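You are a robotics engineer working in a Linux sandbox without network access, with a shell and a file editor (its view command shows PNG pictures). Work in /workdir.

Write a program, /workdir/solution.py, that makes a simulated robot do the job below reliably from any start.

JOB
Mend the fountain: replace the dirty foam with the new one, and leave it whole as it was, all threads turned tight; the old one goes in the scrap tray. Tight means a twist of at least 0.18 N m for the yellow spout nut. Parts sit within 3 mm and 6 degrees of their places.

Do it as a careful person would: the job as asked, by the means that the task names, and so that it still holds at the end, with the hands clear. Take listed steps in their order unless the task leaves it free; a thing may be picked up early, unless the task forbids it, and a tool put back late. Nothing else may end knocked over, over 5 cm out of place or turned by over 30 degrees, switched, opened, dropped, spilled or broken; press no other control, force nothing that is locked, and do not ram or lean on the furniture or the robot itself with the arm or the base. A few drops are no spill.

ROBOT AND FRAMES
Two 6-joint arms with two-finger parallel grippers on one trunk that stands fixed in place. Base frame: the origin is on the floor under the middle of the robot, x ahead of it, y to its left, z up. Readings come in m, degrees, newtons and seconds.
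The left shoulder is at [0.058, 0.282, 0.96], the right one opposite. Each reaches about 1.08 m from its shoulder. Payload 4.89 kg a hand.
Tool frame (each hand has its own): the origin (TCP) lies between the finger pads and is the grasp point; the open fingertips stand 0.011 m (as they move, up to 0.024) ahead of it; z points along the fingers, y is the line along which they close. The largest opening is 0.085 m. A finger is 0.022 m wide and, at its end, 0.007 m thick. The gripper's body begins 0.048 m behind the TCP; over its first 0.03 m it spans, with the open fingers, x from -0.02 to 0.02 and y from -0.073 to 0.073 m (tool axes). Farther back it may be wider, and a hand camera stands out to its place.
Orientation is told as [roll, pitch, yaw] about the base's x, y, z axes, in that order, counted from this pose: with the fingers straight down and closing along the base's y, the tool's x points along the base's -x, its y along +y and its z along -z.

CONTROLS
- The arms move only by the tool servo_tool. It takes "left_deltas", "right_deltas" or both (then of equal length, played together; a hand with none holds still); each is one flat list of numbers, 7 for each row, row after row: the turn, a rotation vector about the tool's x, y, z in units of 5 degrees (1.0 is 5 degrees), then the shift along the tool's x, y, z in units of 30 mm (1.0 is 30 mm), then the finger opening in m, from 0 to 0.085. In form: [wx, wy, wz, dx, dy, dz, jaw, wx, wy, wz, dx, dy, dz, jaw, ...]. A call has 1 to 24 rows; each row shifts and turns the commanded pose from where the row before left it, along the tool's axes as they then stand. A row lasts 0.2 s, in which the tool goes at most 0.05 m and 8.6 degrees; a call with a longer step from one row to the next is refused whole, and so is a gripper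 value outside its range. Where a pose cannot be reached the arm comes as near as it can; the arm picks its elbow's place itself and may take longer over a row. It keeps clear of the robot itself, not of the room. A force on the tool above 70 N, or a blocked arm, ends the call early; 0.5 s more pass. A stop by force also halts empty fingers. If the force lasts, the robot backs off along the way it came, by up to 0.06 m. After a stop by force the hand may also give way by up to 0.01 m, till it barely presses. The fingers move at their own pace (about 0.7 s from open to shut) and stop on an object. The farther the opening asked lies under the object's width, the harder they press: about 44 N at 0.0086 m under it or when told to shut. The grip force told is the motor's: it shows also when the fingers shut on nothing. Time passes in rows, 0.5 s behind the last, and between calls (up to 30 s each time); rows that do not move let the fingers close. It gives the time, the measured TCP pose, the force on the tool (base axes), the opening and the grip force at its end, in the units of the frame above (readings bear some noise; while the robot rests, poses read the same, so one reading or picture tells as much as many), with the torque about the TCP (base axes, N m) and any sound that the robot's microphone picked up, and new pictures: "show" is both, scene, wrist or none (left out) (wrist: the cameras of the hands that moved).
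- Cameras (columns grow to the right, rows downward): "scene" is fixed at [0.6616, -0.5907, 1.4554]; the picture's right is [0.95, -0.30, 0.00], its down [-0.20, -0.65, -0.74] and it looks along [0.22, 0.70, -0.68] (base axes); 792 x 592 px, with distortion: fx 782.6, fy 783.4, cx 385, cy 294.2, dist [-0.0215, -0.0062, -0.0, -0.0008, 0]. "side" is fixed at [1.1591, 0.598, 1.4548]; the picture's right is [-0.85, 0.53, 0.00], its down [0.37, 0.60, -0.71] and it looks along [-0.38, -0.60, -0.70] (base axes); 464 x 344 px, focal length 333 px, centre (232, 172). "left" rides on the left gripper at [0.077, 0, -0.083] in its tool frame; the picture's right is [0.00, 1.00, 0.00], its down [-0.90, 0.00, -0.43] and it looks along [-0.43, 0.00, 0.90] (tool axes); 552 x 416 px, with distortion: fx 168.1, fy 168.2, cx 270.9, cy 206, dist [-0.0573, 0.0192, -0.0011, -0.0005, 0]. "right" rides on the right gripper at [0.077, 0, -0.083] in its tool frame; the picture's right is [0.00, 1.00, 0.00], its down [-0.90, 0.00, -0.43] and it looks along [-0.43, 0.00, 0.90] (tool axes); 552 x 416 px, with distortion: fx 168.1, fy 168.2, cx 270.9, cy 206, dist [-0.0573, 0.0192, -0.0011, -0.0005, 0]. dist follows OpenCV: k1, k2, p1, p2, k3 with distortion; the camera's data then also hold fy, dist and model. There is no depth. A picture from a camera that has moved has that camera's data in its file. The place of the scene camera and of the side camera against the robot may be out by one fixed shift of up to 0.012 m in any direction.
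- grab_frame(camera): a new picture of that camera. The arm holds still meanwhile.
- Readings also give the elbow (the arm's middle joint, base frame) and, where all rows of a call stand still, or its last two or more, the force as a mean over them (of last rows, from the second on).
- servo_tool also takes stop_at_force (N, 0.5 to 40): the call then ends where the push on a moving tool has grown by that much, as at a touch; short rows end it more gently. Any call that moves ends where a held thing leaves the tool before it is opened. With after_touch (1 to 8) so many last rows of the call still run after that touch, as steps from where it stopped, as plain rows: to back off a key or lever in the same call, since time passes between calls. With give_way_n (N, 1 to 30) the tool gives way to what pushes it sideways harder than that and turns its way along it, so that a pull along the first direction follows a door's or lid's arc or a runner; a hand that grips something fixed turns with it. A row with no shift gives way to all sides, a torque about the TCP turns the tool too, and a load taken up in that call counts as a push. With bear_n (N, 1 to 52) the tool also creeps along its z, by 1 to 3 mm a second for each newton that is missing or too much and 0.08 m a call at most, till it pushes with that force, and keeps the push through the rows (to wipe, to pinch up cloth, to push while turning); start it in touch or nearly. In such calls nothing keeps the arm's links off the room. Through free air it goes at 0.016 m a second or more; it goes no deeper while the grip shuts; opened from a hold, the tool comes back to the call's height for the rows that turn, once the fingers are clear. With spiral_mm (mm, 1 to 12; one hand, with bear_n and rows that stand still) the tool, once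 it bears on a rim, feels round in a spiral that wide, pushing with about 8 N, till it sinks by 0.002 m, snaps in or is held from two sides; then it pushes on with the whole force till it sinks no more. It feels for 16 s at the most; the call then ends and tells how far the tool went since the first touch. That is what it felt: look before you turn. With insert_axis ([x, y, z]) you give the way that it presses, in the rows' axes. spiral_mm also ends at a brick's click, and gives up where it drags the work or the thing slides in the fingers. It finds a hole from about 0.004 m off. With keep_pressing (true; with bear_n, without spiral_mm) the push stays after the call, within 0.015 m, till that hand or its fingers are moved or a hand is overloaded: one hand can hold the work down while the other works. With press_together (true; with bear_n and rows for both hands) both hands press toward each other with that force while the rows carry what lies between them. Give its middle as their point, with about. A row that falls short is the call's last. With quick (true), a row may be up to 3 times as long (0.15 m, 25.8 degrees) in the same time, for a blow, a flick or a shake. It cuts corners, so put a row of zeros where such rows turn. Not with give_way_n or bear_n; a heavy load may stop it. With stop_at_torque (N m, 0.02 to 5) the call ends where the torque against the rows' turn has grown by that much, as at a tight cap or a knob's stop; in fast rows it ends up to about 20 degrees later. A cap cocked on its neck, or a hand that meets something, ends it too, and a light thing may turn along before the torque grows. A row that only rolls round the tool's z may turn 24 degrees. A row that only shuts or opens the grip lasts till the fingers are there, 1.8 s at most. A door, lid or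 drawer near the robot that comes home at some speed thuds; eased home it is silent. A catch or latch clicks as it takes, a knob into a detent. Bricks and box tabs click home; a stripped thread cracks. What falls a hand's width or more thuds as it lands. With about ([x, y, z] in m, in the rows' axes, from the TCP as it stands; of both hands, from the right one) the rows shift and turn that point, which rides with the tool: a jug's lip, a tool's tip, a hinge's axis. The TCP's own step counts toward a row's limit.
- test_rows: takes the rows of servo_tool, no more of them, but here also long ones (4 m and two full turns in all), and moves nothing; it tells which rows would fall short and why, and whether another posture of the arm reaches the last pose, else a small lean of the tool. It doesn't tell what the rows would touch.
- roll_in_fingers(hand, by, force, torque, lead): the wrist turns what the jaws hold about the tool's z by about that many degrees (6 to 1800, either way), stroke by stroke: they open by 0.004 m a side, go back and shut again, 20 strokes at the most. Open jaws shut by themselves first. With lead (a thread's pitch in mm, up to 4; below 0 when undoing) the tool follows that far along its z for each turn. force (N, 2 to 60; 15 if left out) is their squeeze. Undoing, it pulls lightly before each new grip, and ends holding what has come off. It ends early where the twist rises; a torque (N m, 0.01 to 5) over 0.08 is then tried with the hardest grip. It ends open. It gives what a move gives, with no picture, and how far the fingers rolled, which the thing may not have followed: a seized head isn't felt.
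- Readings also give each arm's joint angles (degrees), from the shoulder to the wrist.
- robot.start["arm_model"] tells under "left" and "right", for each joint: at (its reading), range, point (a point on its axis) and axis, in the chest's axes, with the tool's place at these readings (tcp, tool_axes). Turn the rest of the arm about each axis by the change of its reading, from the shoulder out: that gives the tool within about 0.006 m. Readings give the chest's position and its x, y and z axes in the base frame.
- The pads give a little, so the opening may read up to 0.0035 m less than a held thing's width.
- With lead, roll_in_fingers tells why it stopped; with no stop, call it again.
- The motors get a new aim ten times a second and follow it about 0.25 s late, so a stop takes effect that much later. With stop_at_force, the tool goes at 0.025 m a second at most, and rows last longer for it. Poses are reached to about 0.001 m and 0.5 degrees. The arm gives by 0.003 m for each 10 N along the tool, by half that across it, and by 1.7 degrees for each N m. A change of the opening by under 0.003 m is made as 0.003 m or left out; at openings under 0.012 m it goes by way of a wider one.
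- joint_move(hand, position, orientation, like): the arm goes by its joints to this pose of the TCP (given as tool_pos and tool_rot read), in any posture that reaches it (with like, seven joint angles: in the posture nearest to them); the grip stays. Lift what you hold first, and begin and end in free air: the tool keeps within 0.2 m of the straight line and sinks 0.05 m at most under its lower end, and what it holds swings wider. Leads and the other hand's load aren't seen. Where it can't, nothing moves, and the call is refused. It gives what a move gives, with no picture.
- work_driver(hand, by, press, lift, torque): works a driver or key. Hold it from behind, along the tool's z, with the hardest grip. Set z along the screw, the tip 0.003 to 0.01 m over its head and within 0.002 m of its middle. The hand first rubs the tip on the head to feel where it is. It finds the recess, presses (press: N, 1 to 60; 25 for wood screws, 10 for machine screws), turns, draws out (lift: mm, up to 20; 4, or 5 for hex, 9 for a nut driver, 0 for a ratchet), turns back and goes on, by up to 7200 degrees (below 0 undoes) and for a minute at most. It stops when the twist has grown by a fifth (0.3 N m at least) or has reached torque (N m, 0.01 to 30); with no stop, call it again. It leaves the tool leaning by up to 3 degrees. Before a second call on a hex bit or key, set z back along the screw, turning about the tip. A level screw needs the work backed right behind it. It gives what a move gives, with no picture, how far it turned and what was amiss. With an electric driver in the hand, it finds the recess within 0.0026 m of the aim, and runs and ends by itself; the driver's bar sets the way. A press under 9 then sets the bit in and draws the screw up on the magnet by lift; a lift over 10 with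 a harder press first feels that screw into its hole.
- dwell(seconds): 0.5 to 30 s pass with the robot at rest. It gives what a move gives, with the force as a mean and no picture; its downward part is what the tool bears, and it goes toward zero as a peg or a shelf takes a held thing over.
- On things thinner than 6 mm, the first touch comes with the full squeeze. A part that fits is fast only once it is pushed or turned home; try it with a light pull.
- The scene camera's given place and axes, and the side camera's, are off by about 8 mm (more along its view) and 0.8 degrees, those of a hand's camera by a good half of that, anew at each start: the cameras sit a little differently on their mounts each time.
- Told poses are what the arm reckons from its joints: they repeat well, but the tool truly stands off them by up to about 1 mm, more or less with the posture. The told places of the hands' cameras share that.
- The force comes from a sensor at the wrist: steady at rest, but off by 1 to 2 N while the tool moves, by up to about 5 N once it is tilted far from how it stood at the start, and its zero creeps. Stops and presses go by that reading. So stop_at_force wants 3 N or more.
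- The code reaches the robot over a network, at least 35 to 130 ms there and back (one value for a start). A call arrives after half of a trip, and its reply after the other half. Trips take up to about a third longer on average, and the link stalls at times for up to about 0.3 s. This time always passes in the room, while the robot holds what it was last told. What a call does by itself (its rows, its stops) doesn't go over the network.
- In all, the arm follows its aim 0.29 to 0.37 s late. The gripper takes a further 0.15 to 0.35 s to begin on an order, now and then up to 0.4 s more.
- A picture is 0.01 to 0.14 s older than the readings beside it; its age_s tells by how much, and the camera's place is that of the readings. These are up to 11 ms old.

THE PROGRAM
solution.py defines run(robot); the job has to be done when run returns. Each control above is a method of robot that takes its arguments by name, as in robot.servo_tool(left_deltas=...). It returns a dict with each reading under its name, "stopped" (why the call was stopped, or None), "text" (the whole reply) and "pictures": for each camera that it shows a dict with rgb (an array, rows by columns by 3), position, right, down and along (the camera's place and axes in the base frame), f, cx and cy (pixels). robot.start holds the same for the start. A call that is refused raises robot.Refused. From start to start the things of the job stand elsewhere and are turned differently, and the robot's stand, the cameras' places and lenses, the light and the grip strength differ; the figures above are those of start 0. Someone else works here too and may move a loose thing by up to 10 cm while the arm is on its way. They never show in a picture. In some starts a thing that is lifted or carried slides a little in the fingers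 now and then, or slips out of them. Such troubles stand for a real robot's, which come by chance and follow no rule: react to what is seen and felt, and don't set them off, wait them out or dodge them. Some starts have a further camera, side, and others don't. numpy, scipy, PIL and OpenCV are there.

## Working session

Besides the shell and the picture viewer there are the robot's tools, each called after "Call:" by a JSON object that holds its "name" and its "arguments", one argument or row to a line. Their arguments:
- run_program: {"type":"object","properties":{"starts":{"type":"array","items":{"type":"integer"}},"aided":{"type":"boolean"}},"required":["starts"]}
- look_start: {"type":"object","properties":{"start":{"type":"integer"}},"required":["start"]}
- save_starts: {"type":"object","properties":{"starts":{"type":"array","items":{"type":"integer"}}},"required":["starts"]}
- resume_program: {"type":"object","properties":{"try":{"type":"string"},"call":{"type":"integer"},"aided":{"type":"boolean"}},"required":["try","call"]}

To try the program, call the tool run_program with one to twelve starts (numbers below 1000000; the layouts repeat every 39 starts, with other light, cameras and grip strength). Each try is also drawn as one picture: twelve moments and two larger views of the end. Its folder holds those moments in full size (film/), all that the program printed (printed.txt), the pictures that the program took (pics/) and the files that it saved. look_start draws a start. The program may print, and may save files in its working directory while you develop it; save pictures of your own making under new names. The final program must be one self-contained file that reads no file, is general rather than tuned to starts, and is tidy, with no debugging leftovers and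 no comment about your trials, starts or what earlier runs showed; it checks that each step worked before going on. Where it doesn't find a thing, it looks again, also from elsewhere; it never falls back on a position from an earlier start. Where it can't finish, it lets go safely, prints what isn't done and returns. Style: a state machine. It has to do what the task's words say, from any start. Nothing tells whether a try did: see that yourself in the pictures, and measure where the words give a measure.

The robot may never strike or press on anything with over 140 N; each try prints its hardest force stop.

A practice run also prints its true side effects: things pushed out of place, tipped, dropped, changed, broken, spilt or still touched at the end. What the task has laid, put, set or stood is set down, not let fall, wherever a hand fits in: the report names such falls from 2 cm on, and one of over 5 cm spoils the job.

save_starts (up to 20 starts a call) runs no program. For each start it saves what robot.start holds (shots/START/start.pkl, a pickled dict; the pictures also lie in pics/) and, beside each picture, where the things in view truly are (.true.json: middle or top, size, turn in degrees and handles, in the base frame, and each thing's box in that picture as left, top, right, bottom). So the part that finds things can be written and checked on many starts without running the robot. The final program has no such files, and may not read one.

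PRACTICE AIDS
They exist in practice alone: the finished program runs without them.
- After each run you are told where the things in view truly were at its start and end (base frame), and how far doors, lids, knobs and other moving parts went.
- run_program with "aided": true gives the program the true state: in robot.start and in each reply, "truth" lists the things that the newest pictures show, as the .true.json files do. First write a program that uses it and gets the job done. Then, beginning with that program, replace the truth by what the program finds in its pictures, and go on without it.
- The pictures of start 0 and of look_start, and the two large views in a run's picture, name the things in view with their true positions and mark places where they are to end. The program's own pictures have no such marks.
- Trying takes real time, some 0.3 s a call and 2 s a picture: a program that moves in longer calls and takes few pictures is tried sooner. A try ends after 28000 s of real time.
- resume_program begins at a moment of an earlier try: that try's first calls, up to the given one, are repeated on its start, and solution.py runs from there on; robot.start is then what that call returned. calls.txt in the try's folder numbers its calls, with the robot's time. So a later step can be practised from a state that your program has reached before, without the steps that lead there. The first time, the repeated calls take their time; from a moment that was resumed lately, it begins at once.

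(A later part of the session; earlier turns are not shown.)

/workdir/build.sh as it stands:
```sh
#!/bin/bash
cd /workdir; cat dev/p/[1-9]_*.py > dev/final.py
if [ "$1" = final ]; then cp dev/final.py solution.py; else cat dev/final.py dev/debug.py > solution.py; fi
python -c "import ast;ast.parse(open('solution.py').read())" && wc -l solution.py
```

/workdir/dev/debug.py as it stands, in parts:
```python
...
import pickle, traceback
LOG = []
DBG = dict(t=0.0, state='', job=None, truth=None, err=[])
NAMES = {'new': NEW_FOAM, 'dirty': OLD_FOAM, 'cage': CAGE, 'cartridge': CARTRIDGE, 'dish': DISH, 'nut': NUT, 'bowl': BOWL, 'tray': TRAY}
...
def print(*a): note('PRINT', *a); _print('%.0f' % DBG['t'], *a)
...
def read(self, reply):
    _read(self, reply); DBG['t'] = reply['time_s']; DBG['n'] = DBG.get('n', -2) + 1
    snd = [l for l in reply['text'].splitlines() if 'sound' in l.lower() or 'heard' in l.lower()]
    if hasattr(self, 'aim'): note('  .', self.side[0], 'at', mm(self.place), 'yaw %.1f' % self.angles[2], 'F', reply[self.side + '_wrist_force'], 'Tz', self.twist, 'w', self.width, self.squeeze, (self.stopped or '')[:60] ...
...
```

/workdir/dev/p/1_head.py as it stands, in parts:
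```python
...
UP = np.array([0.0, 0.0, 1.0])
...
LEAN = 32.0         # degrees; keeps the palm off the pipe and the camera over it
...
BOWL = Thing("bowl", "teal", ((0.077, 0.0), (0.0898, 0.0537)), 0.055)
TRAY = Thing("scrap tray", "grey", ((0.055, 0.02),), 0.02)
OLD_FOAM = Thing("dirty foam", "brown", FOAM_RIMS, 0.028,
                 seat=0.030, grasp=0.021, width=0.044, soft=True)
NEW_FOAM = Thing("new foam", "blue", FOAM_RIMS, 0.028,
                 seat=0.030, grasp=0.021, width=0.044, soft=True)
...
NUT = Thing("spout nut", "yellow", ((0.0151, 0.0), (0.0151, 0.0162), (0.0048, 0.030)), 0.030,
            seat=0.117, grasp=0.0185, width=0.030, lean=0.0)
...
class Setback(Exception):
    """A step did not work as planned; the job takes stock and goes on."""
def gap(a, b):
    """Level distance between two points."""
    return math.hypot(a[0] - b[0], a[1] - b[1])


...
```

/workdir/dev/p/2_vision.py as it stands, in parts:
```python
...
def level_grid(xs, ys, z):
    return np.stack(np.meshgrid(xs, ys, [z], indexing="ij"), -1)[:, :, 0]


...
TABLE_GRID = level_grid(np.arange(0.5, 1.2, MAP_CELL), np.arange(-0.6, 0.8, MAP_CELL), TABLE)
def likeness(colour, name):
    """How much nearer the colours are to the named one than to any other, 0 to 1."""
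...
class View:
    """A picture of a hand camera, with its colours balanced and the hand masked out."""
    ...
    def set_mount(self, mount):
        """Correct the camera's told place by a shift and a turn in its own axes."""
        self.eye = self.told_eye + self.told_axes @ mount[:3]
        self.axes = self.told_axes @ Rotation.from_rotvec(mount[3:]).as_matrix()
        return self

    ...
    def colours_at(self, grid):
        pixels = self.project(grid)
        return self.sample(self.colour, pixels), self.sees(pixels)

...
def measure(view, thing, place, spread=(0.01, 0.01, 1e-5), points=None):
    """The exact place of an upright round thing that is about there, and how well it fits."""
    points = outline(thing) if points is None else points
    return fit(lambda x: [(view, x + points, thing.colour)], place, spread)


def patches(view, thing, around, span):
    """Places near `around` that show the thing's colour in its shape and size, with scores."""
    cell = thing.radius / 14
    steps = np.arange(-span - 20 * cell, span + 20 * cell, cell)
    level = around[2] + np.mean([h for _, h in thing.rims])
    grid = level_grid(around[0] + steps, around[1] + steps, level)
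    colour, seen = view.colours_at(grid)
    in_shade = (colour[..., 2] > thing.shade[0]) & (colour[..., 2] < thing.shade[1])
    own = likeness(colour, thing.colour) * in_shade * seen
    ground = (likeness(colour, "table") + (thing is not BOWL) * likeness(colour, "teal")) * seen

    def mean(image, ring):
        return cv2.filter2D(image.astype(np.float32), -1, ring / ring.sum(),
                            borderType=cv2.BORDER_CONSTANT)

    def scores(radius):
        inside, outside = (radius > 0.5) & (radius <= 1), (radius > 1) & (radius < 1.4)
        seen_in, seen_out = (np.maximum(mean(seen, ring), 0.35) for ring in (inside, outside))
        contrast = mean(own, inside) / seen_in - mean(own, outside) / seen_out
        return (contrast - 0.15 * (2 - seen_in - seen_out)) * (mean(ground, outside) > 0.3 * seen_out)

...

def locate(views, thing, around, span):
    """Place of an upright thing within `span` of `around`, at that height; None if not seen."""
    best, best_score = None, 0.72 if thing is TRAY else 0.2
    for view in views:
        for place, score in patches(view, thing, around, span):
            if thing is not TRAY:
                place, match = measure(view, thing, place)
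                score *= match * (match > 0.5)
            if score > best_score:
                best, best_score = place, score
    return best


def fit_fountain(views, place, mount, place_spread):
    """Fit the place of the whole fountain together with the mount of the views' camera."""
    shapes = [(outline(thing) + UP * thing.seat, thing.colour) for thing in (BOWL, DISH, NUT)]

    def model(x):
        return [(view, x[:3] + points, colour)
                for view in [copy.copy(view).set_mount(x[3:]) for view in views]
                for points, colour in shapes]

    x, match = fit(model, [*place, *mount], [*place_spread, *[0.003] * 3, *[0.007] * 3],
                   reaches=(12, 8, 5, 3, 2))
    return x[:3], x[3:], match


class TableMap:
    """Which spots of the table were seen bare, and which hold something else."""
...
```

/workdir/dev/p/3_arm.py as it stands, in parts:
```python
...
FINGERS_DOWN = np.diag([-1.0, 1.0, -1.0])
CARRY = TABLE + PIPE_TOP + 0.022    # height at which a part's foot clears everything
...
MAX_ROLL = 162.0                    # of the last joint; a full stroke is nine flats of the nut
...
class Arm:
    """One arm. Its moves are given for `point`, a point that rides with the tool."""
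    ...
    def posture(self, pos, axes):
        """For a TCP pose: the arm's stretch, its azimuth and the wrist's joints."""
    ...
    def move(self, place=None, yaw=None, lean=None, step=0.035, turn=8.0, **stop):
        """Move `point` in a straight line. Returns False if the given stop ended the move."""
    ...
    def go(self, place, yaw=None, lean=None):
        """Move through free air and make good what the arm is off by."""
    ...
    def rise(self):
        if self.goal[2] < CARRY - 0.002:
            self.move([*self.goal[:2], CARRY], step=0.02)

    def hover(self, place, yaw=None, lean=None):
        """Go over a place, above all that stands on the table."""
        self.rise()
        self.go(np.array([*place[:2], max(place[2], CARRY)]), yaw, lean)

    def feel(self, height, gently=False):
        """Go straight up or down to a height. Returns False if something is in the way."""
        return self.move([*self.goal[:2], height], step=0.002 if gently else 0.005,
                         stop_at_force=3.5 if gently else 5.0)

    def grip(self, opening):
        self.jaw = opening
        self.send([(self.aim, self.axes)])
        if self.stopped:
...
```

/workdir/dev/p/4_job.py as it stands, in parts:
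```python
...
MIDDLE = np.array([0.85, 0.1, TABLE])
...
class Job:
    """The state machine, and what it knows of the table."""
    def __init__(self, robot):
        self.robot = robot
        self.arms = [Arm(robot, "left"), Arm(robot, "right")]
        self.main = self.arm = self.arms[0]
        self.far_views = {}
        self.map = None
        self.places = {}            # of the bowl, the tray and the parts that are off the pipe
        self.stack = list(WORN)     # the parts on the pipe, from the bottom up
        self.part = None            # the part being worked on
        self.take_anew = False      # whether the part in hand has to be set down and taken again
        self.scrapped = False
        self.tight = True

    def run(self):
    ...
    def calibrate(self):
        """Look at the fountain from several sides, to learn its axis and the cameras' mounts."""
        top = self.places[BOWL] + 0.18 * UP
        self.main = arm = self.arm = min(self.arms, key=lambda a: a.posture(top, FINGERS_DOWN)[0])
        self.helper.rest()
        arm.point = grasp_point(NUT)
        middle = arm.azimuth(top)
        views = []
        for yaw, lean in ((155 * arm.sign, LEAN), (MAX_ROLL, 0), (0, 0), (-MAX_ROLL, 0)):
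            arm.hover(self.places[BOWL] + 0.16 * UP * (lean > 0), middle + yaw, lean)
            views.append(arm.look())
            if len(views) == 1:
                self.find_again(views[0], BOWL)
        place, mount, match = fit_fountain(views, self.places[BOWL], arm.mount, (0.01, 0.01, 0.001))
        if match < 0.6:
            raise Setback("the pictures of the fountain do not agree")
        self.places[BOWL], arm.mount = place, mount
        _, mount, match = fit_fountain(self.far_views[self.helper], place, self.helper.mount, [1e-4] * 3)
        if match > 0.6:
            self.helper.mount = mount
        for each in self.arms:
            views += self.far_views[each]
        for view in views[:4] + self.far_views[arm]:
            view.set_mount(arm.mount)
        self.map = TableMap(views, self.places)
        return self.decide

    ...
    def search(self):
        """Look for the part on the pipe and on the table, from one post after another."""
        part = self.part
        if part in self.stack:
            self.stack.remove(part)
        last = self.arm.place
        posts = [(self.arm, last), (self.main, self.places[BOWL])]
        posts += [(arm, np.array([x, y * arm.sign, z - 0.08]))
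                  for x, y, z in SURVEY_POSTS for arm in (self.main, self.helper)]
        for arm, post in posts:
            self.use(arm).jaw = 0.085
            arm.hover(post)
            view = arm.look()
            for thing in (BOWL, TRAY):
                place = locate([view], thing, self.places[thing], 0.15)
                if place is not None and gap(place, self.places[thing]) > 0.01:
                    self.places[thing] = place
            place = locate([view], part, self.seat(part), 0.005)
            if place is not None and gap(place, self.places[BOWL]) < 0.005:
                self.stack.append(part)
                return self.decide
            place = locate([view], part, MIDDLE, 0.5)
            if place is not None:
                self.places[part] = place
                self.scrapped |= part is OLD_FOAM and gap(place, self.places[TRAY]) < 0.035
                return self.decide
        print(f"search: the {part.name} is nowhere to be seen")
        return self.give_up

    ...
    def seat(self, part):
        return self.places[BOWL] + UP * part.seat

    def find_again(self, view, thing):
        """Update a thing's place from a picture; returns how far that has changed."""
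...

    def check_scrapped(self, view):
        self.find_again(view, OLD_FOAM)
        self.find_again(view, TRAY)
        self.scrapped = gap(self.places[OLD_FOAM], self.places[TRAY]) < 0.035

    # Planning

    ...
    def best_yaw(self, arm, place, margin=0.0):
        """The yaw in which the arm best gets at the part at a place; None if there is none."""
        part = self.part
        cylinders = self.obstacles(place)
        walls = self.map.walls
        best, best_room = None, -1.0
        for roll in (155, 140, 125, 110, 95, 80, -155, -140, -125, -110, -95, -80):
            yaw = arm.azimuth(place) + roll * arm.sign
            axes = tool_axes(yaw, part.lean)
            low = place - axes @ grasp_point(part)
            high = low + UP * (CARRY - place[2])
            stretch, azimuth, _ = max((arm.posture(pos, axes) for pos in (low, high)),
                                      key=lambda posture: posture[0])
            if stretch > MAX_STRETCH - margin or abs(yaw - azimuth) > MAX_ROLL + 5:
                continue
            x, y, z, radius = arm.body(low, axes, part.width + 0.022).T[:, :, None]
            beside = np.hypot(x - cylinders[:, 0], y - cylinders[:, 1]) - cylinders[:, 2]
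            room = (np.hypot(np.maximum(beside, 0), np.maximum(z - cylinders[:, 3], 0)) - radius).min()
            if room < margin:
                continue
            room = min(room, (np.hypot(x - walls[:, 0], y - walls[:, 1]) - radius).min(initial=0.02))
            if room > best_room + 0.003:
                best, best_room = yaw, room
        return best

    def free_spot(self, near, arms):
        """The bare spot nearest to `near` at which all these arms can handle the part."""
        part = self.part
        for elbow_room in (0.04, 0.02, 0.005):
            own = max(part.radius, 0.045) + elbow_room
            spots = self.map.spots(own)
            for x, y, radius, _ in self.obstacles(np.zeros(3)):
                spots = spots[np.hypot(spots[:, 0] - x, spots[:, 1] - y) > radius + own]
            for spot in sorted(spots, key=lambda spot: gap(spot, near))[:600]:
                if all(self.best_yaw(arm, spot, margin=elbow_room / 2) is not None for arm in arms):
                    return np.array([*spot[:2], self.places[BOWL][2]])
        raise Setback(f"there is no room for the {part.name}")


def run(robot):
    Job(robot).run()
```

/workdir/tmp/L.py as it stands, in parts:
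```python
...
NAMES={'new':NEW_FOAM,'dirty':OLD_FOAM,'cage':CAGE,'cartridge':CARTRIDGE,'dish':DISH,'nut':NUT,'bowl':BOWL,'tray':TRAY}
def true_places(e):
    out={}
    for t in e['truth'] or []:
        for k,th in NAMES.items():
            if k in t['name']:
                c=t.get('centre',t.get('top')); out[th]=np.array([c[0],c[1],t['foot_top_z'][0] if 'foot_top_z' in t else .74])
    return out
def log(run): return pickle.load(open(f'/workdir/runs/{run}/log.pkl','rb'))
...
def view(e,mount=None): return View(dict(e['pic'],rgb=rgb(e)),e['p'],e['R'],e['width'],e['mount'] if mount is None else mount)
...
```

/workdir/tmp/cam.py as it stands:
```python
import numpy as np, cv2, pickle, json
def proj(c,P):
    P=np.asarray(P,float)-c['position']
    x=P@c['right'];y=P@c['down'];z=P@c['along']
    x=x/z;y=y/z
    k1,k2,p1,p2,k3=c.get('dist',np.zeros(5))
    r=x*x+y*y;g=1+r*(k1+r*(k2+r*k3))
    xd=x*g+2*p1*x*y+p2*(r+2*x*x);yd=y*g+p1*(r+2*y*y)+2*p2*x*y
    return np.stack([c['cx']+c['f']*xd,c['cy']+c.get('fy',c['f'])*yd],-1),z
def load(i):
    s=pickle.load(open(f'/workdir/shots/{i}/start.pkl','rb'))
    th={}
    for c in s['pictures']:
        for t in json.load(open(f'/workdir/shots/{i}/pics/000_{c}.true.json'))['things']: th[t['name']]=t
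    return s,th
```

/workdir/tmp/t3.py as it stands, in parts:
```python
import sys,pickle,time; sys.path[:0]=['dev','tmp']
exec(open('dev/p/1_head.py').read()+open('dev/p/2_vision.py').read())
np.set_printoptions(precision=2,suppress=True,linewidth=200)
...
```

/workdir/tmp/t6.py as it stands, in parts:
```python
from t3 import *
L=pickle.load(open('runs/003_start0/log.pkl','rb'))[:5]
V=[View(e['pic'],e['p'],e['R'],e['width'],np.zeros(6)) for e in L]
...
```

```bash
cd /workdir && python - <<'E'
p='dev/p/2_vision.py'; s=open(p).read()
old=s[s.index('    cell = thing.radius / 14'):s.index('    def mean(image, ring):')]
new='''    radius, top = max(thing.rims)
    level = around[2] + np.mean([h for _, h in thing.rims])
    cell = radius / 14 * (view.eye[2] - level) / (view.eye[2] - around[2] - top)
    steps = np.arange(-span - 20 * cell, span + 20 * cell, cell)
    grid = level_grid(around[0] + steps, around[1] + steps, level)
    colour, seen = view.colours_at(grid)
    in_shade = (colour[..., 2] > thing.shade[0]) & (colour[..., 2] < thing.shade[1])
    own, ground = likeness(colour, thing.colour) * in_shade, likeness(colour, "table")
    if thing is BOWL:
        own = own + 0.7 * likeness(colour, "grey")      # the dish covers much of it
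    else:
        ground = ground + likeness(colour, "teal")
    own, ground = own * seen, ground * seen

'''
s=s.replace(old,new).replace('''    def scores(radius):
        inside, outside = (radius > 0.5) & (radius <= 1), (radius > 1) & (radius < 1.4)''','''    def scores(size):
        inside, outside = (size > 0.5) & (size <= 1), (size > 1) & (size < 1.4)''').replace('score *= match * (match > 0.5)','score *= match * (match > (0.35 if thing is BOWL else 0.5))')
open(p,'w').write(s)
p='dev/debug.py'; s=open(p).read()
s=s.replace("LOG = []","LOG = []\nMAX_SETBACKS = 8",1)
open(p,'w').write(s)
E
cat > tmp/t7.py <<'E'
from L import *
for s in (0,3,9,11,19,24):
    L=log(f'011_start{s}'); V=[view(e) for e in L[:3]]; T=true_places(L[0]); T.update(true_places(L[1]))
    for th in (BOWL,NEW_FOAM,TRAY):
        print(s,th.name[:5],[[(round(gap(q,T[th])*1000),round(float(m),2),round(float(measure(v,th,q)[1]),2)) for q,m in patches(v,th,MIDDLE,.5)[:2]] for v in V])
L=pickle.load(open('runs/003_start0/log.pkl','rb'))[:5]
V=[View(e['pic'],e['p'],e['R'],e['width'],np.zeros(6)) for e in L]
c,mount,m=fit_fountain(V,np.array([.757,.059,.74]),np.zeros(6),(.01,.01,.001)); print(c,m)
o=[]
for e in sum([pickle.load(open(f'runs/{r}_start0/log.pkl','rb')) for r in ('006','008','009')],[]):
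    if e['cam']=='scene': continue
    v=View(e['pic'],e['p'],e['R'],e['width'],mount); T=true_places(e); th=NAMES[e['tag'].split(':')[0]]
    if th not in T or e['tag'].split(':')[1] not in('hover','left','over','done','end'): continue
    f=lambda th:[(round(float(m),2),round(float(measure(v,th,q)[1]),2)) for q,m in patches(v,th,T[th],.13)[:2]]
    print(e['tag'],f(th),f(BOWL) if gap(e['p'],c)<.05 else '')
E
python tmp/t7.py
```

```text
0 bowl [[(19, 0.76, 0.83)], [(23, 0.69, 0.57), (643, 0.38, 0.0)], [(7, 0.7, 0.94), (392, 0.32, 0.11)]]
0 new f [[(10, 0.8, 1.0)], [(10, 0.63, 0.89)], [(13, 0.69, 0.72)]]
0 scrap [[(8, 0.91, 0.38), (217, 0.49, 0.17)], [(8, 0.9, 0.37), (334, 0.62, 0.55)], [(9, 0.88, 0.34), (529, 0.5, 0.25)]]
3 bowl [[(17, 0.67, 0.61), (287, 0.3, 0.0)], [(18, 0.71, 0.74), (287, 0.32, 0.13)], [(7, 0.68, 0.97)]]
3 new f [[(12, 0.65, 0.89), (9, 0.63, 0.87)], [(2, 0.88, 1.0)], []]
3 scrap [[(5, 0.91, 0.38), (290, 0.53, 0.49)], [(2, 0.91, 0.29), (401, 0.5, 0.59)], [(5, 0.5, 0.41), (150, 0.38, 0.07)]]
9 bowl [[(24, 0.68, 0.68), (266, 0.27, 0.0)], [(14, 0.66, 0.68), (284, 0.28, 0.0)], [(6, 0.74, 0.76)]]
9 new f [[(14, 0.67, 1.0)], [(6, 0.88, 1.0)], [(1, 0.68, 0.67)]]
9 scrap [[(11, 0.93, 0.34), (485, 0.44, 0.31)], [(6, 0.92, 0.27), (929, 0.57, 0.23)], [(11, 0.86, 0.41), (209, 0.4, 0.16)]]
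11 bowl [[(8, 0.6, 0.7), (701, 0.3, 0.0)], [(13, 0.58, 0.68), (694, 0.44, 0.0)], [(2, 0.66, 0.3), (237, 0.29, 0.13)]]
11 new f [[(3, 0.88, 1.0)], [(13, 0.66, 0.79)], []]
11 scrap [[(1, 0.92, 0.24), (505, 0.56, 0.26)], [(7, 0.89, 0.36), (490, 0.54, 0.26)], [(4, 0.86, 0.14), (270, 0.41, 0.2)]]
19 bowl [[(16, 0.74, 0.77), (263, 0.31, 0.22)], [(14, 0.68, 0.66), (598, 0.44, 0.0)], [(3, 0.72, 0.81), (276, 0.34, 0.11)]]
19 new f [[(3, 0.73, 1.0)], [(15, 0.63, 0.67), (11, 0.6, 0.77)], [(9, 0.57, 0.71)]]
19 scrap [[(2, 0.9, 0.33), (595, 0.61, 0.63)], [(4, 0.94, 0.26), (325, 0.56, 0.27)], [(5, 0.84, 0.39), (290, 0.43, 0.22)]]
24 bowl [[(8, 0.73, 0.64), (263, 0.31, 0.22)], [(22, 0.67, 0.73), (650, 0.4, 0.0)], [(6, 0.64, 0.24), (283, 0.33, 0.11)]]
24 new f [[(3, 0.72, 1.0)], [(14, 0.72, 1.0)], [(15, 0.69, 1.0)]]
24 scrap [[(2, 0.87, 0.23), (345, 0.54, 0.27)], [(11, 0.91, 0.29), (329, 0.53, 0.29)], [(9, 0.95, 0.19), (585, 0.4, 0.17)]]
[0.76 0.06 0.74] 0.8305597579425114
nut:left [(0.77, 1.0)] 
dish:hover [(0.8, 1.0), (0.35, 0.19)] [(0.64, 1.0)]
dish:left [(0.87, 1.0)] 
cartridge:hover [(0.92, 0.99)] [(0.84, 1.0)]
cartridge:left [(0.94, 1.0), (0.37, 0.23)] 
cage:hover [(0.91, 0.74), (0.45, 0.28)] [(0.85, 1.0)]
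cage:left [(0.91, 1.0), (0.35, 0.3)] 
dirty:hover [(0.87, 0.73), (0.3, 0.16)] [(0.83, 1.0)]
dirty:left [(0.41, 0.7)] 
new:hover [(0.93, 1.0)] 
new:over [(0.78, 0.63)] [(0.73, 1.0)]
cage:done [(0.92, 0.74), (0.5, 0.28)] [(0.85, 1.0)]
cartridge:hover [(0.95, 1.0), (0.57, 0.2)] 
cartridge:over [(0.87, 1.0), (0.46, 0.42)] [(0.74, 1.0)]
nut:over [(0.3, 1.0)] [(0.54, 0.86)]
nut:end [] [(0.7, 0.81)]
```

```bash
cd /workdir && python - <<'E'
p='dev/p/2_vision.py'; s=open(p).read()
s=s.replace('''    else:
        ground = ground + likeness(colour, "teal")
''','''    else:
        ground = ground + likeness(colour, "teal") + (span < 0.05) * likeness(colour, "grey")
''')
old=s[s.index('def locate('):s.index('def fit_fountain(')]
new='''def locate(views, thing, around, span):
    """Place of an upright thing within `span` of `around`, at that height; None if not seen."""
    best, best_score = None, 0.72 if thing is TRAY else 0.2
    for view in views:
        for place, score in patches(view, thing, around, span):
            if thing is not TRAY:
                free, match = measure(view, thing, place, (0.01, 0.01, 0.003))
                sized = abs(free[2] - around[2]) < 0.06 * np.linalg.norm(view.eye - free)
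                score *= match * sized * (match > (0.35 if thing is BOWL else 0.5))
                place, _ = measure(view, thing, [*free[:2], around[2]])
            if score > best_score and gap(place, around) < span:
                best, best_score = place, score
    return best


'''
s=s.replace(old,new).replace("steps = np.arange(-span - 20 * cell, span + 20 * cell, cell)","steps = np.arange(-span - 22 * cell, span + 22 * cell, cell)")
open(p,'w').write(s)
p='dev/p/4_job.py'; s=open(p).read()
s=s.replace('''    def check_scrapped(self, view):
        self.find_again(view, OLD_FOAM)
        self.find_again(view, TRAY)
        self.scrapped = gap(self.places[OLD_FOAM], self.places[TRAY]) < 0.035
''','''    def check_scrapped(self, view):
        self.find_again(view, TRAY)
        self.scrapped = locate([view], OLD_FOAM, self.places[TRAY] + 0.004 * UP, 0.035) is not None
        if not self.scrapped:
            raise Setback("the dirty foam is not in the tray")
''').replace('''        self.find_again(view, TRAY)
        self.scrapped''','''        self.scrapped''')
s=s.replace('''            place = locate([view], part, self.seat(part), 0.005)
            if place is not None and gap(place, self.places[BOWL]) < 0.005:''','''            if locate([view], part, self.seat(part), 0.005) is not None:''')
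open(p,'w').write(s)
E
cat > tmp/t7.py <<'E'
from L import *
for s in (0,3,9,11,19,24):
    L=log(f'011_start{s}'); V=[view(e) for e in L[:3]]; T=true_places(L[0]); T.update(true_places(L[1]))
    f=lambda q,t: None if q is None else round(gap(q,t)*1000,1)
    print(s,[f(locate(V[:2],th,MIDDLE,.5),T[th]) for th in (BOWL,NEW_FOAM,TRAY)],f(locate(V[2:],BOWL,T[BOWL],.13),T[BOWL]))
L=pickle.load(open('runs/003_start0/log.pkl','rb'))[:5]
V=[View(e['pic'],e['p'],e['R'],e['width'],np.zeros(6)) for e in L]
c,mount,m=fit_fountain(V,np.array([.757,.059,.74]),np.zeros(6),(.01,.01,.001)); print(c,m)
print([f(locate([v.set_mount(mount)],NUT,c+UP*NUT.seat,.005),c) for v in V])
o=[]
for e in sum([pickle.load(open(f'runs/{r}_start0/log.pkl','rb')) for r in ('006','008','009')],[]):
    if e['cam']=='scene': continue
    v=View(e['pic'],e['p'],e['R'],e['width'],mount); T=true_places(e); th=NAMES[e['tag'].split(':')[0]]
    if th not in T or e['tag'].split(':')[1] not in('hover','left','done','end'): continue
    print(e['tag'],f(locate([v],th,T[th],.13 if T[th][2]<.742 else .005),T[th]),f(locate([v],BOWL,c,.13),c) if gap(e['p'],c)<.05 else '',end=' | ')
E
python tmp/t7.py; ./build.sh
```

```text
0 [7.1, 11.0, 8.3] 7.9
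3 [0.8, 1.8, 4.9] 3.4
9 [6.4, 4.6, 10.9] 3.2
11 [2.8, 3.2, 1.2] 2.7
19 [0.4, 3.6, 3.7] 1.6
24 [6.0, 11.1, 10.7] 1.9
[0.76 0.06 0.74] 0.8305597579425114
[0.4, 0.1, 0.1, 0.2, 0.1]
nut:left 0.4  | dish:hover 0.2 0.4 | dish:left 0.6  | cartridge:hover 0.4 0.7 | cartridge:left 0.5  | cage:hover 0.9 0.6 | cage:left 0.9  | dirty:hover 0.5 0.6 | dirty:left 0.6  | new:hover 0.4  | cage:done 0.9 2.0 | cartridge:hover 0.2  | nut:end 0.6 0.6 | 1079 solution.py
```

```bash
cd /workdir && cat > tmp/mock.py <<'E'
from L import *
import L as M
from cam import load
class Refused(Exception): pass
class Robot:
    Refused=Refused
    def __init__(s,i):
        s.start,s.T=load(i); s.r={k:v for k,v in s.start.items() if k!='pictures'}; s.t=0; s.turns=0; s.maxD=0; s.maxroll=0; s.calls=0
        s.P={n:[np.array(s.r[n+'_tool_pos']),Rotation.from_euler('xyz',s.r[n+'_tool_rot'],degrees=True).as_matrix()@FINGERS_DOWN] for n in('left','right')}
    def servo_tool(s,left_deltas=None,right_deltas=None,**kw):
        n='left' if left_deltas else 'right'; rows=np.array(left_deltas or right_deltas).reshape(-1,7); assert len(rows)<=24; p,R=s.P[n]; job=s.job; arm=[a for a in job.arms if a.side==n][0]; stop=None; s.calls+=1; s.t+=.6
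        tw=0
        for w in rows:
            a=np.linalg.norm(w[:3])*5; assert a<=(24 if w[0]==w[1]==0 else 8.6) and np.linalg.norm(w[3:6])*.03<=.05 and 0<=w[6]<=.085,w
            p=p+R@w[3:6]*.03; R=R@Rotation.from_rotvec(np.radians(w[:3]*5)).as_matrix(); s.t+=.2
            s.maxD=max(s.maxD,arm.posture(p,R)[0])
            if job.part is NUT and w[6]<.03 and NUT in job.stack: s.turns-=w[2]*5/360
            if job.part is NUT and w[6]<.03 and s.turns<0: tw=-s.turns*360*.013
            if 'stop_at_torque' in kw and tw>.13: stop='torque'; break
        if 'stop_at_force' in kw and job.part is NUT and NUT in job.stack and w[6]<.03 and s.turns<6.2 and w[5]<0: stop='force'
        s.P[n]=[p,R]; r=s.r; r[n+'_tool_pos']=p.tolist(); r[n+'_tool_rot']=Rotation.from_matrix(R@FINGERS_DOWN).as_euler('xyz',degrees=True).tolist()
        part=job.part; r[n+'_width']=max(w[6],part.width) if part and not part.soft else w[6]; r[n+'_finger_force']=2. if part and w[6]<part.width else 0
        r[n+'_ft_torque']=[0,0,tw]; r['stopped']=stop; return dict(r)
    def grab_frame(s,camera): return dict(pictures=s.start['pictures'])
def mock(i,verbose=False):
    rb=Robot(i); T=rb.T; out=[]
    def loc(views,th,around,span):
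        if span>.2:
            t=T[{BOWL:'dog fountain bowl',NEW_FOAM:'new foam',TRAY:'scrap tray'}[th]]; return np.array([*t.get('top',t.get('centre'))[:2],.74])
        return np.array(around)
    M.locate=loc; M.measure=lambda v,th,p,*a,**k:(np.array(p),1.); M.fit_fountain=lambda v,p,m,sp:(p,m,1.)
    class Map:
        def __init__(s,v,places):
            G=TABLE_GRID; s.room=np.minimum(np.minimum(G[...,0]-.62,1.03-G[...,0]),np.minimum(G[...,1]+.45,.7-G[...,1])); s.walls=G[(G[...,0]>1.03)][::3]
        spots=TableMap.spots
    M.TableMap=Map
    class V:
        def without(s,p): return s
        def set_mount(s,m): return s
    Arm.look=lambda s:V()
    job=rb.job=Job(rb); sd=job.set_down
    def set_down(spot): out.append('%s:%s(%.2f %.2f)'%(job.arm.side[0],job.part.name[:4],*spot[:2])); sd(spot)
    job.set_down=set_down; M.print=lambda *a: out.append(' '.join(a)[:40])
    t=time.time(); job.run(); print(i,'t%.0f'%rb.t,rb.calls,'D%.3f'%rb.maxD,'cpu%.1f'%(time.time()-t),*out)
if __name__=='__main__':
    for i in map(int,sys.argv[1:]) if sys.argv[1:] else range(39): mock(i)
E
python tmp/mock.py 2>&1 | cut -c1-210
```

```text
0 t485 236 D0.748 cpu1.6 l:spou(0.71 0.26) l:dish(0.76 0.36) l:cart(0.82 0.23) l:cage(0.91 0.30) l:dirt(0.76 -0.16) r:dirt(0.92 -0.16) The fountain is whole and tight, and the
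1 t454 222 D0.756 cpu1.4 l:spou(0.82 0.48) l:dish(0.86 0.59) l:cart(0.73 0.53) l:cage(0.73 0.41) l:dirt(0.81 0.06) The fountain is whole and tight, and the
2 t488 236 D0.771 cpu1.5 l:spou(0.80 0.36) l:dish(0.85 0.47) l:cart(0.71 0.41) l:cage(0.73 0.29) l:dirt(0.83 -0.19) r:dirt(0.96 -0.11) The fountain is whole and tight, and the
3 t503 229 D0.911 cpu1.4 r:spou(0.73 -0.16) r:dish(0.73 -0.34) r:cart(0.71 0.09) r:cage(0.82 0.15) r:dirt(0.92 -0.26) The fountain is whole and tight, and the
4 t488 236 D0.792 cpu1.5 l:spou(0.86 0.41) l:dish(0.76 0.36) l:cart(0.82 0.50) l:cage(0.94 0.48) l:dirt(0.83 -0.19) r:dirt(0.96 -0.11) The fountain is whole and tight, and the
5 t453 222 D0.791 cpu1.0 l:spou(0.83 0.44) l:dish(0.92 0.51) l:cart(0.74 0.39) l:cage(0.76 0.51) l:dirt(0.92 -0.11) The fountain is whole and tight, and the
6 t488 236 D0.753 cpu1.2 l:spou(0.79 0.44) l:dish(0.89 0.48) l:cart(0.74 0.53) l:cage(0.71 0.36) l:dirt(0.76 -0.16) r:dirt(0.92 -0.16) The fountain is whole and tight, and the
7 t489 236 D0.806 cpu1.1 l:spou(0.85 0.33) l:dish(0.89 0.44) l:cart(0.76 0.29) l:cage(0.74 0.41) l:dirt(0.83 -0.19) r:dirt(0.96 -0.11) The fountain is whole and tight, and the
8 t488 236 D0.750 cpu1.0 l:spou(0.77 0.41) l:dish(0.73 0.51) l:cart(0.86 0.45) l:cage(0.94 0.36) l:dirt(0.76 -0.16) r:dirt(0.92 -0.16) The fountain is whole and tight, and the
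9 t487 236 D0.807 cpu1.0 l:spou(0.85 0.32) l:dish(0.74 0.27) l:cart(0.94 0.36) l:cage(0.80 0.41) l:dirt(0.86 -0.09) r:dirt(0.96 -0.21) The fountain is whole and tight, and the
10 t487 236 D0.746 cpu1.0 l:spou(0.74 0.38) l:dish(0.79 0.48) l:cart(0.85 0.35) l:cage(0.94 0.42) l:dirt(0.77 -0.18) r:dirt(0.92 -0.11) The fountain is whole and tight, and the
11 t451 222 D0.799 cpu0.9 l:spou(0.88 0.42) l:dish(0.77 0.47) l:cart(0.92 0.51) l:cage(0.77 0.32) l:dirt(0.86 0.03) The fountain is whole and tight, and the
12 t489 236 D0.752 cpu1.1 l:spou(0.79 0.45) l:dish(0.89 0.50) l:cart(0.71 0.38) l:cage(0.74 0.54) l:dirt(0.76 -0.16) r:dirt(0.92 -0.16) The fountain is whole and tight, and the
13 t459 222 D0.748 cpu1.0 l:spou(0.76 0.44) l:dish(0.86 0.48) l:cart(0.71 0.53) l:cage(0.76 -0.15) l:dirt(0.81 0.01) The fountain is whole and tight, and the
14 t486 236 D0.763 cpu1.0 l:spou(0.83 0.42) l:dish(0.73 0.38) l:cart(0.79 0.51) l:cage(0.92 0.47) l:dirt(0.83 -0.07) r:dirt(0.96 -0.16) The fountain is whole and tight, and the
15 t491 236 D0.753 cpu1.1 l:spou(0.77 0.39) l:dish(0.88 0.44) l:cart(0.73 0.48) l:cage(0.80 0.57) l:dirt(0.76 -0.16) r:dirt(0.92 -0.16) The fountain is whole and tight, and the
16 t490 236 D0.743 cpu1.0 l:spou(0.76 0.50) l:dish(0.86 0.54) l:cart(0.71 0.59) l:cage(0.94 0.41) l:dirt(0.76 -0.16) r:dirt(0.92 -0.16) The fountain is whole and tight, and the
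17 t452 222 D0.768 cpu0.9 l:spou(0.83 0.39) l:dish(0.73 0.35) l:cart(0.79 0.48) l:cage(0.92 0.44) l:dirt(0.76 -0.15) The fountain is whole and tight, and the
18 t452 222 D0.766 cpu0.9 l:spou(0.82 0.38) l:dish(0.73 0.30) l:cart(0.77 0.47) l:cage(0.91 0.42) l:dirt(0.92 -0.06) The fountain is whole and tight, and the
19 t486 236 D0.782 cpu1.1 l:spou(0.82 0.30) l:dish(0.86 0.41) l:cart(0.73 0.35) l:cage(0.73 0.23) l:dirt(0.83 -0.19) r:dirt(0.96 -0.11) The fountain is whole and tight, and the
20 t489 237 D0.763 cpu1.2 l:spou(0.80 0.35) l:dish(0.91 0.39) l:cart(0.76 0.44) l:cage(0.71 0.30) l:dirt(0.76 -0.25) r:dirt(0.92 -0.26) The fountain is whole and tight, and the
21 t489 237 D0.784 cpu1.2 l:spou(0.80 0.27) l:dish(0.91 0.32) l:cart(0.76 0.36) l:cage(0.71 0.23) l:dirt(0.76 -0.24) r:dirt(0.92 -0.21) The fountain is whole and tight, and the
22 t487 236 D0.771 cpu1.1 l:spou(0.82 0.47) l:dish(0.77 0.57) l:cart(0.73 0.42) l:cage(0.91 0.51) l:dirt(0.83 -0.19) r:dirt(0.96 -0.11) The fountain is whole and tight, and the
23 t485 236 D0.759 cpu1.1 l:spou(0.80 0.36) l:dish(0.76 0.47) l:cart(0.71 0.32) l:cage(0.89 0.41) l:dirt(0.76 -0.16) r:dirt(0.92 -0.16) The fountain is whole and tight, and the
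24 t495 237 D0.946 cpu1.2 l:spou(0.80 0.36) l:dish(0.91 0.41) l:cart(0.76 0.45) l:cage(0.71 0.32) l:dirt(0.83 -0.19) r:dirt(0.96 -0.11) The fountain is whole and tight, and the
25 t490 236 D0.802 cpu1.1 l:spou(0.86 0.36) l:dish(0.82 0.47) l:cart(0.77 0.32) l:cage(0.94 0.56) l:dirt(0.83 -0.19) r:dirt(0.96 -0.11) The fountain is whole and tight, and the
26 t488 236 D0.790 cpu0.9 l:spou(0.86 0.39) l:dish(0.76 0.44) l:cart(0.91 0.48) l:cage(0.74 0.29) l:dirt(0.83 -0.19) r:dirt(0.96 -0.11) The fountain is whole and tight, and the
27 t495 237 D0.767 cpu0.9 l:spou(0.74 0.24) l:dish(0.85 0.29) l:cart(0.71 0.35) l:cage(0.79 0.44) l:dirt(0.71 -0.31) r:dirt(0.92 -0.26) The fountain is whole and tight, and the
28 t487 236 D0.764 cpu0.9 l:spou(0.85 0.48) l:dish(0.89 0.59) l:cart(0.76 0.53) l:cage(0.76 0.41) l:dirt(0.85 -0.16) r:dirt(0.96 -0.06) The fountain is whole and tight, and the
29 t464 224 D1.026 cpu0.8 l:spou(0.82 0.38) l:dish(0.73 0.30) l:cart(0.91 0.42) l:cage(0.77 0.47) l:dirt(0.83 -0.14) The fountain is whole and tight, and the
30 t450 222 D0.782 cpu0.8 l:spou(0.85 0.38) l:dish(0.80 0.48) l:cart(0.76 0.33) l:cage(0.94 0.42) l:dirt(0.81 -0.10) The fountain is whole and tight, and the
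31 t486 236 D0.750 cpu1.0 l:spou(0.77 0.41) l:dish(0.73 0.51) l:cart(0.86 0.45) l:cage(0.94 0.36) l:dirt(0.76 -0.16) r:dirt(0.92 -0.16) The fountain is whole and tight, and the
32 t487 236 D0.748 cpu1.0 l:spou(0.74 0.36) l:dish(0.79 0.47) l:cart(0.86 0.33) l:cage(0.94 0.42) l:dirt(0.86 -0.06) r:dirt(0.92 -0.21) The fountain is whole and tight, and the
33 t489 236 D0.793 cpu0.9 l:spou(0.86 0.42) l:dish(0.91 0.53) l:cart(0.77 0.47) l:cage(0.79 0.35) l:dirt(0.83 -0.19) r:dirt(0.96 -0.11) The fountain is whole and tight, and the
34 t492 237 D0.757 cpu1.2 l:spou(0.77 0.35) l:dish(0.88 0.39) l:cart(0.73 0.44) l:cage(0.80 0.53) l:dirt(0.76 -0.25) r:dirt(0.92 -0.26) The fountain is whole and tight, and the
35 t486 236 D0.750 cpu1.3 l:spou(0.77 0.41) l:dish(0.73 0.51) l:cart(0.86 0.45) l:cage(0.94 0.36) l:dirt(0.76 -0.16) r:dirt(0.92 -0.16) The fountain is whole and tight, and the
36 t490 237 D0.795 cpu1.1 l:spou(0.79 0.21) l:dish(0.89 0.26) l:cart(0.71 0.14) l:cage(0.74 0.30) l:dirt(0.73 -0.31) r:dirt(0.92 -0.26) The fountain is whole and tight, and the
37 t486 236 D0.771 cpu1.1 l:spou(0.80 0.35) l:dish(0.85 0.45) l:cart(0.71 0.39) l:cage(0.73 0.27) l:dirt(0.83 -0.19) r:dirt(0.96 -0.11) The fountain is whole and tight, and the
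38 t451 222 D0.791 cpu1.0 l:spou(0.80 0.35) l:dish(0.76 0.45) l:cart(0.71 0.30) l:cage(0.89 0.39) l:dirt(0.92 -0.11) The fountain is whole and tight, and the
```

```bash
cd /workdir && python - <<'E'
p='dev/p/3_arm.py'; s=open(p).read()
s=s.replace('''        self.rise()
        self.go(np.array([*place[:2], max(place[2], CARRY)]), yaw, lean)
''','''        self.rise()
        if yaw is not None and abs(yaw - self.yaw) > 200 and max(self.lean, lean or 0) > 5:
            # A leaning wrist would swing out of reach: turn it upright, nearer to the shoulder.
            out = self.goal - self.base
            near = self.base + out * min(1.0, 0.7 / gap(self.goal, self.base))
            leaning = self.lean
            self.move([*near[:2], CARRY + 0.05], lean=0.0)
            self.move(yaw=yaw)
            lean = leaning if lean is None else lean
        self.go(np.array([*place[:2], max(place[2], CARRY)]), yaw, lean)
''')
open(p,'w').write(s)
p='dev/p/4_job.py'; s=open(p).read()
s=s.replace("for yaw, lean in ((155 * arm.sign, LEAN), (MAX_ROLL, 0), (0, 0), (-MAX_ROLL, 0)):","for roll, lean in ((155, LEAN), (MAX_ROLL, 0), (0, 0), (-MAX_ROLL, 0)):").replace("(lean > 0), middle + yaw, lean)","(lean > 0), middle + roll * arm.sign, lean)")
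s=s.replace(".min(initial=0.02))\n            if room > best_room + 0.003:",".min(initial=0.012))\n            if room > best_room + 0.002:").replace("margin=elbow_room / 2","margin=elbow_room / 4")
open(p,'w').write(s)
E
python tmp/mock.py 3 13 24 29 2>&1 | cut -c1-210; ./build.sh
```

```text
3 t474 225 D0.790 cpu1.4 r:spou(0.73 -0.16) r:dish(0.73 -0.34) r:cart(0.71 0.09) r:cage(0.82 0.15) r:dirt(0.92 -0.26) The fountain is whole and tight, and the
13 t457 222 D0.785 cpu1.3 l:spou(0.76 0.44) l:dish(0.86 0.48) l:cart(0.71 0.53) l:cage(0.89 -0.13) l:dirt(0.81 0.01) The fountain is whole and tight, and the
24 t487 236 D0.771 cpu1.5 l:spou(0.80 0.36) l:dish(0.91 0.41) l:cart(0.76 0.45) l:cage(0.71 0.32) l:dirt(0.83 -0.19) r:dirt(0.96 -0.11) The fountain is whole and tight, and the
29 t450 222 D0.763 cpu1.3 l:spou(0.82 0.38) l:dish(0.73 0.30) l:cart(0.91 0.42) l:cage(0.77 0.47) l:dirt(0.83 -0.14) The fountain is whole and tight, and the
1087 solution.py
```

Call:
{"name": "run_program", "arguments": {
  "starts": [0,3,9,11,19,24],
  "aided": true
}}

```text
start 0: the program ran to its end; ended at 1581 s after 870 calls; force stops 0; side effects: none; picture: runs/012_start0/film.png
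truly, at the start (base frame, m): dog fountain bowl middle [0.757, 0.059, 0.806], turned -96.0 degrees; new foam middle [0.934, 0.197, 0.754], turned 178.0 degrees; white strainer cage middle [0.757, 0.059, 0.787], turned -96.0 degrees; cream drinking dish middle [0.757, 0.059, 0.842], turned -96.0 degrees; yellow spout nut middle [0.757, 0.059, 0.872], turned -96.0 degrees; dirty foam middle [0.757, 0.059, 0.784], turned -96.0 degrees; scrap tray top [0.915, -0.16, 0.744], turned -90.0 degrees
truly, at the end (base frame, m): dog fountain bowl middle [0.749, 0.066, 0.806], turned 22.0 degrees; new foam middle [0.751, 0.065, 0.784], turned -68.0 degrees; white strainer cage middle [0.749, 0.066, 0.787], turned 35.0 degrees; black carbon cartridge middle [0.749, 0.066, 0.816], turned 35.0 degrees; cream drinking dish middle [0.75, 0.066, 0.842], turned 50.0 degrees; yellow spout nut middle [0.749, 0.066, 0.872], turned -46.0 degrees; dirty foam middle [0.915, -0.159, 0.758], turned -111.0 degrees; scrap tray top [0.915, -0.16, 0.744], turned -90.0 degrees
338 pick: the fingers have missed the new foam
358 pick: the fingers have missed the new foam
714 screw: the nut has not run home
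996 screw: the nut has not run home
1279 screw: the nut has not run home
1575 screw: the nut has not run home
1575 Not done: the spout nut is not tight

start 3: the program ran to its end; ended at 1539 s after 863 calls; force stops 0; side effects: none; picture: runs/012_start3/film.png
truly, at the start (base frame, m): dog fountain bowl middle [0.842, -0.029, 0.806], turned -118.0 degrees; new foam middle [0.8, -0.242, 0.754], turned -8.0 degrees; white strainer cage middle [0.842, -0.029, 0.787], turned -118.0 degrees; black carbon cartridge middle [0.842, -0.029, 0.816], turned -118.0 degrees; cream drinking dish middle [0.842, -0.029, 0.842], turned -118.0 degrees; yellow spout nut middle [0.842, -0.029, 0.872], turned -118.0 degrees; dirty foam middle [0.842, -0.029, 0.784], turned -118.0 degrees; scrap tray top [0.915, -0.26, 0.744], turned -90.0 degrees
truly, at the end (base frame, m): dog fountain bowl middle [0.834, -0.024, 0.806], turned -111.0 degrees; new foam middle [0.834, -0.024, 0.784], turned 13.0 degrees; white strainer cage middle [0.833, -0.024, 0.787], turned -111.0 degrees; black carbon cartridge middle [0.834, -0.024, 0.816], turned -112.0 degrees; cream drinking dish middle [0.834, -0.024, 0.842], turned -113.0 degrees; yellow spout nut middle [0.834, -0.024, 0.872], turned 151.0 degrees; dirty foam middle [0.916, -0.26, 0.758], turned -134.0 degrees; scrap tray top [0.915, -0.26, 0.744], turned -90.0 degrees
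693 screw: the nut has not run home
983 screw: the nut has not run home
1261 screw: the nut has not run home
1534 screw: the nut has not run home
1534 Not done: the spout nut is not tight

start 9: the program ran to its end; ended at 1588 s after 878 calls; force stops 0; side effects: none; picture: runs/012_start9/film.png
truly, at the start (base frame, m): dog fountain bowl middle [0.895, 0.11, 0.806], turned -131.0 degrees; new foam middle [0.751, -0.088, 0.754], turned -64.0 degrees; white strainer cage middle [0.895, 0.11, 0.787], turned -131.0 degrees; black carbon cartridge middle [0.895, 0.11, 0.816], turned -131.0 degrees; cream drinking dish middle [0.895, 0.11, 0.842], turned -131.0 degrees; yellow spout nut middle [0.895, 0.11, 0.872], turned -131.0 degrees; dirty foam middle [0.895, 0.11, 0.784], turned -131.0 degrees; scrap tray top [0.965, -0.21, 0.744], turned -90.0 degrees
truly, at the end (base frame, m): dog fountain bowl middle [0.9, 0.108, 0.806], turned -26.0 degrees; new foam middle [0.9, 0.108, 0.784], turned 59.0 degrees; white strainer cage middle [0.9, 0.108, 0.787], turned -31.0 degrees; black carbon cartridge middle [0.9, 0.107, 0.816], turned -17.0 degrees; cream drinking dish middle [0.899, 0.108, 0.842], turned -13.0 degrees; yellow spout nut middle [0.9, 0.108, 0.872], turned -117.0 degrees; dirty foam middle [0.964, -0.212, 0.758], turned -151.0 degrees; scrap tray top [0.965, -0.21, 0.744], turned -90.0 degrees
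307 lift: the dirty foam is not in the fingers as it was
510 pick: the spout nut has been moved
722 screw: the nut has not run home
1002 screw: the nut has not run home
1292 screw: the nut has not run home
1582 screw: the nut has not run home
1582 Not done: the spout nut is not tight

start 11: the program ran to its end; ended at 1592 s after 870 calls; force stops 0; side effects: none; picture: runs/012_start11/film.png
truly, at the start (base frame, m): dog fountain bowl middle [0.921, 0.222, 0.806], turned -82.0 degrees; new foam middle [0.78, 0.138, 0.754], turned -6.0 degrees; white strainer cage middle [0.921, 0.222, 0.787], turned -82.0 degrees; black carbon cartridge middle [0.921, 0.222, 0.816], turned -82.0 degrees; cream drinking dish middle [0.921, 0.222, 0.842], turned -82.0 degrees; yellow spout nut middle [0.921, 0.222, 0.872], turned -82.0 degrees; dirty foam middle [0.921, 0.222, 0.784], turned -82.0 degrees; scrap tray top [0.858, 0.028, 0.744], turned -92.0 degrees; scrap tray middle [0.858, 0.028, 0.75], turned -92.0 degrees
truly, at the end (base frame, m): dog fountain bowl middle [0.92, 0.224, 0.806], turned -84.0 degrees; new foam middle [0.919, 0.225, 0.784], turned 4.0 degrees; white strainer cage middle [0.919, 0.224, 0.787], turned -83.0 degrees; black carbon cartridge middle [0.921, 0.224, 0.816], turned -83.0 degrees; cream drinking dish middle [0.921, 0.224, 0.842], turned -84.0 degrees; yellow spout nut middle [0.92, 0.224, 0.88], turned -57.0 degrees; dirty foam middle [0.856, 0.028, 0.758], turned -96.0 degrees; scrap tray top [0.858, 0.028, 0.744], turned -92.0 degrees
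626 screw: the nut has not run home
912 screw: the nut has not run home
1195 screw: the nut has not run home
1485 screw: the nut has not run home
1584 Not done: the spout nut is not tight

start 19: the program ran to its end; ended at 1603 s after 886 calls; force stops 0; side effects: none; picture: runs/012_start19/film.png
truly, at the start (base frame, m): dog fountain bowl middle [0.866, 0.104, 0.806], turned -99.0 degrees; new foam middle [0.955, 0.315, 0.754], turned -44.0 degrees; white strainer cage middle [0.866, 0.104, 0.787], turned -99.0 degrees; black carbon cartridge middle [0.866, 0.104, 0.816], turned -99.0 degrees; cream drinking dish middle [0.866, 0.104, 0.842], turned -99.0 degrees; yellow spout nut middle [0.866, 0.104, 0.872], turned -99.0 degrees; dirty foam middle [0.866, 0.104, 0.784], turned -99.0 degrees; scrap tray top [0.965, -0.11, 0.744], turned -90.0 degrees
truly, at the end (base frame, m): dog fountain bowl middle [0.867, 0.107, 0.806], turned -93.0 degrees; new foam middle [0.867, 0.107, 0.784], turned -67.0 degrees; white strainer cage middle [0.868, 0.107, 0.787], turned -93.0 degrees; black carbon cartridge middle [0.867, 0.108, 0.816], turned -94.0 degrees; cream drinking dish middle [0.868, 0.107, 0.842], turned -94.0 degrees; yellow spout nut middle [0.867, 0.107, 0.872], turned 87.0 degrees; dirty foam middle [0.968, -0.111, 0.758], turned -125.0 degrees; scrap tray top [0.966, -0.111, 0.744], turned -90.0 degrees
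262 lift: the left arm stopped: stopped in row 4 (left hand): the held thing left the tool; the commanded pose is now the measured one
336 scrap: the right arm stopped: stopped in row 4 (right hand): the held thing left the tool; the commanded pose is now the measured one
390 mount: the left arm stopped: stopped in row 9 (left hand): the held thing left the tool; the commanded pose is now the measured one
731 screw: the nut has not run home
1029 screw: the nut has not run home
1313 screw: the nut has not run home
1598 screw: the nut has not run home
1598 Not done: the spout nut is not tight

start 24: the program ran to its end; ended at 1581 s after 855 calls; force stops 0; side effects: none; picture: runs/012_start24/film.png
truly, at the start (base frame, m): dog fountain bowl middle [0.852, 0.161, 0.806], turned -145.0 degrees; new foam middle [0.881, -0.004, 0.754], turned 88.0 degrees; white strainer cage middle [0.852, 0.161, 0.787], turned -145.0 degrees; black carbon cartridge middle [0.852, 0.161, 0.816], turned -145.0 degrees; cream drinking dish middle [0.852, 0.161, 0.842], turned -145.0 degrees; yellow spout nut middle [0.852, 0.161, 0.872], turned -145.0 degrees; dirty foam middle [0.852, 0.161, 0.784], turned -145.0 degrees; scrap tray top [0.965, -0.11, 0.744], turned -90.0 degrees
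truly, at the end (base frame, m): dog fountain bowl middle [0.852, 0.164, 0.806], turned -135.0 degrees; new foam middle [0.852, 0.164, 0.784], turned 49.0 degrees; white strainer cage middle [0.853, 0.164, 0.787], turned -132.0 degrees; black carbon cartridge middle [0.853, 0.164, 0.816], turned -135.0 degrees; cream drinking dish middle [0.853, 0.165, 0.842], turned -136.0 degrees; yellow spout nut middle [0.852, 0.164, 0.872], turned 88.0 degrees; dirty foam middle [0.965, -0.111, 0.758], turned -163.0 degrees; scrap tray top [0.965, -0.111, 0.744], turned -90.0 degrees
278 park: the left arm stopped: stopped in row 4 (left hand): the held thing left the tool; the commanded pose is now the measured one
713 screw: the nut has not run home
1003 screw: the nut has not run home
1292 screw: the nut has not run home
1576 screw: the nut has not run home
1576 Not done: the spout nut is not tight
```

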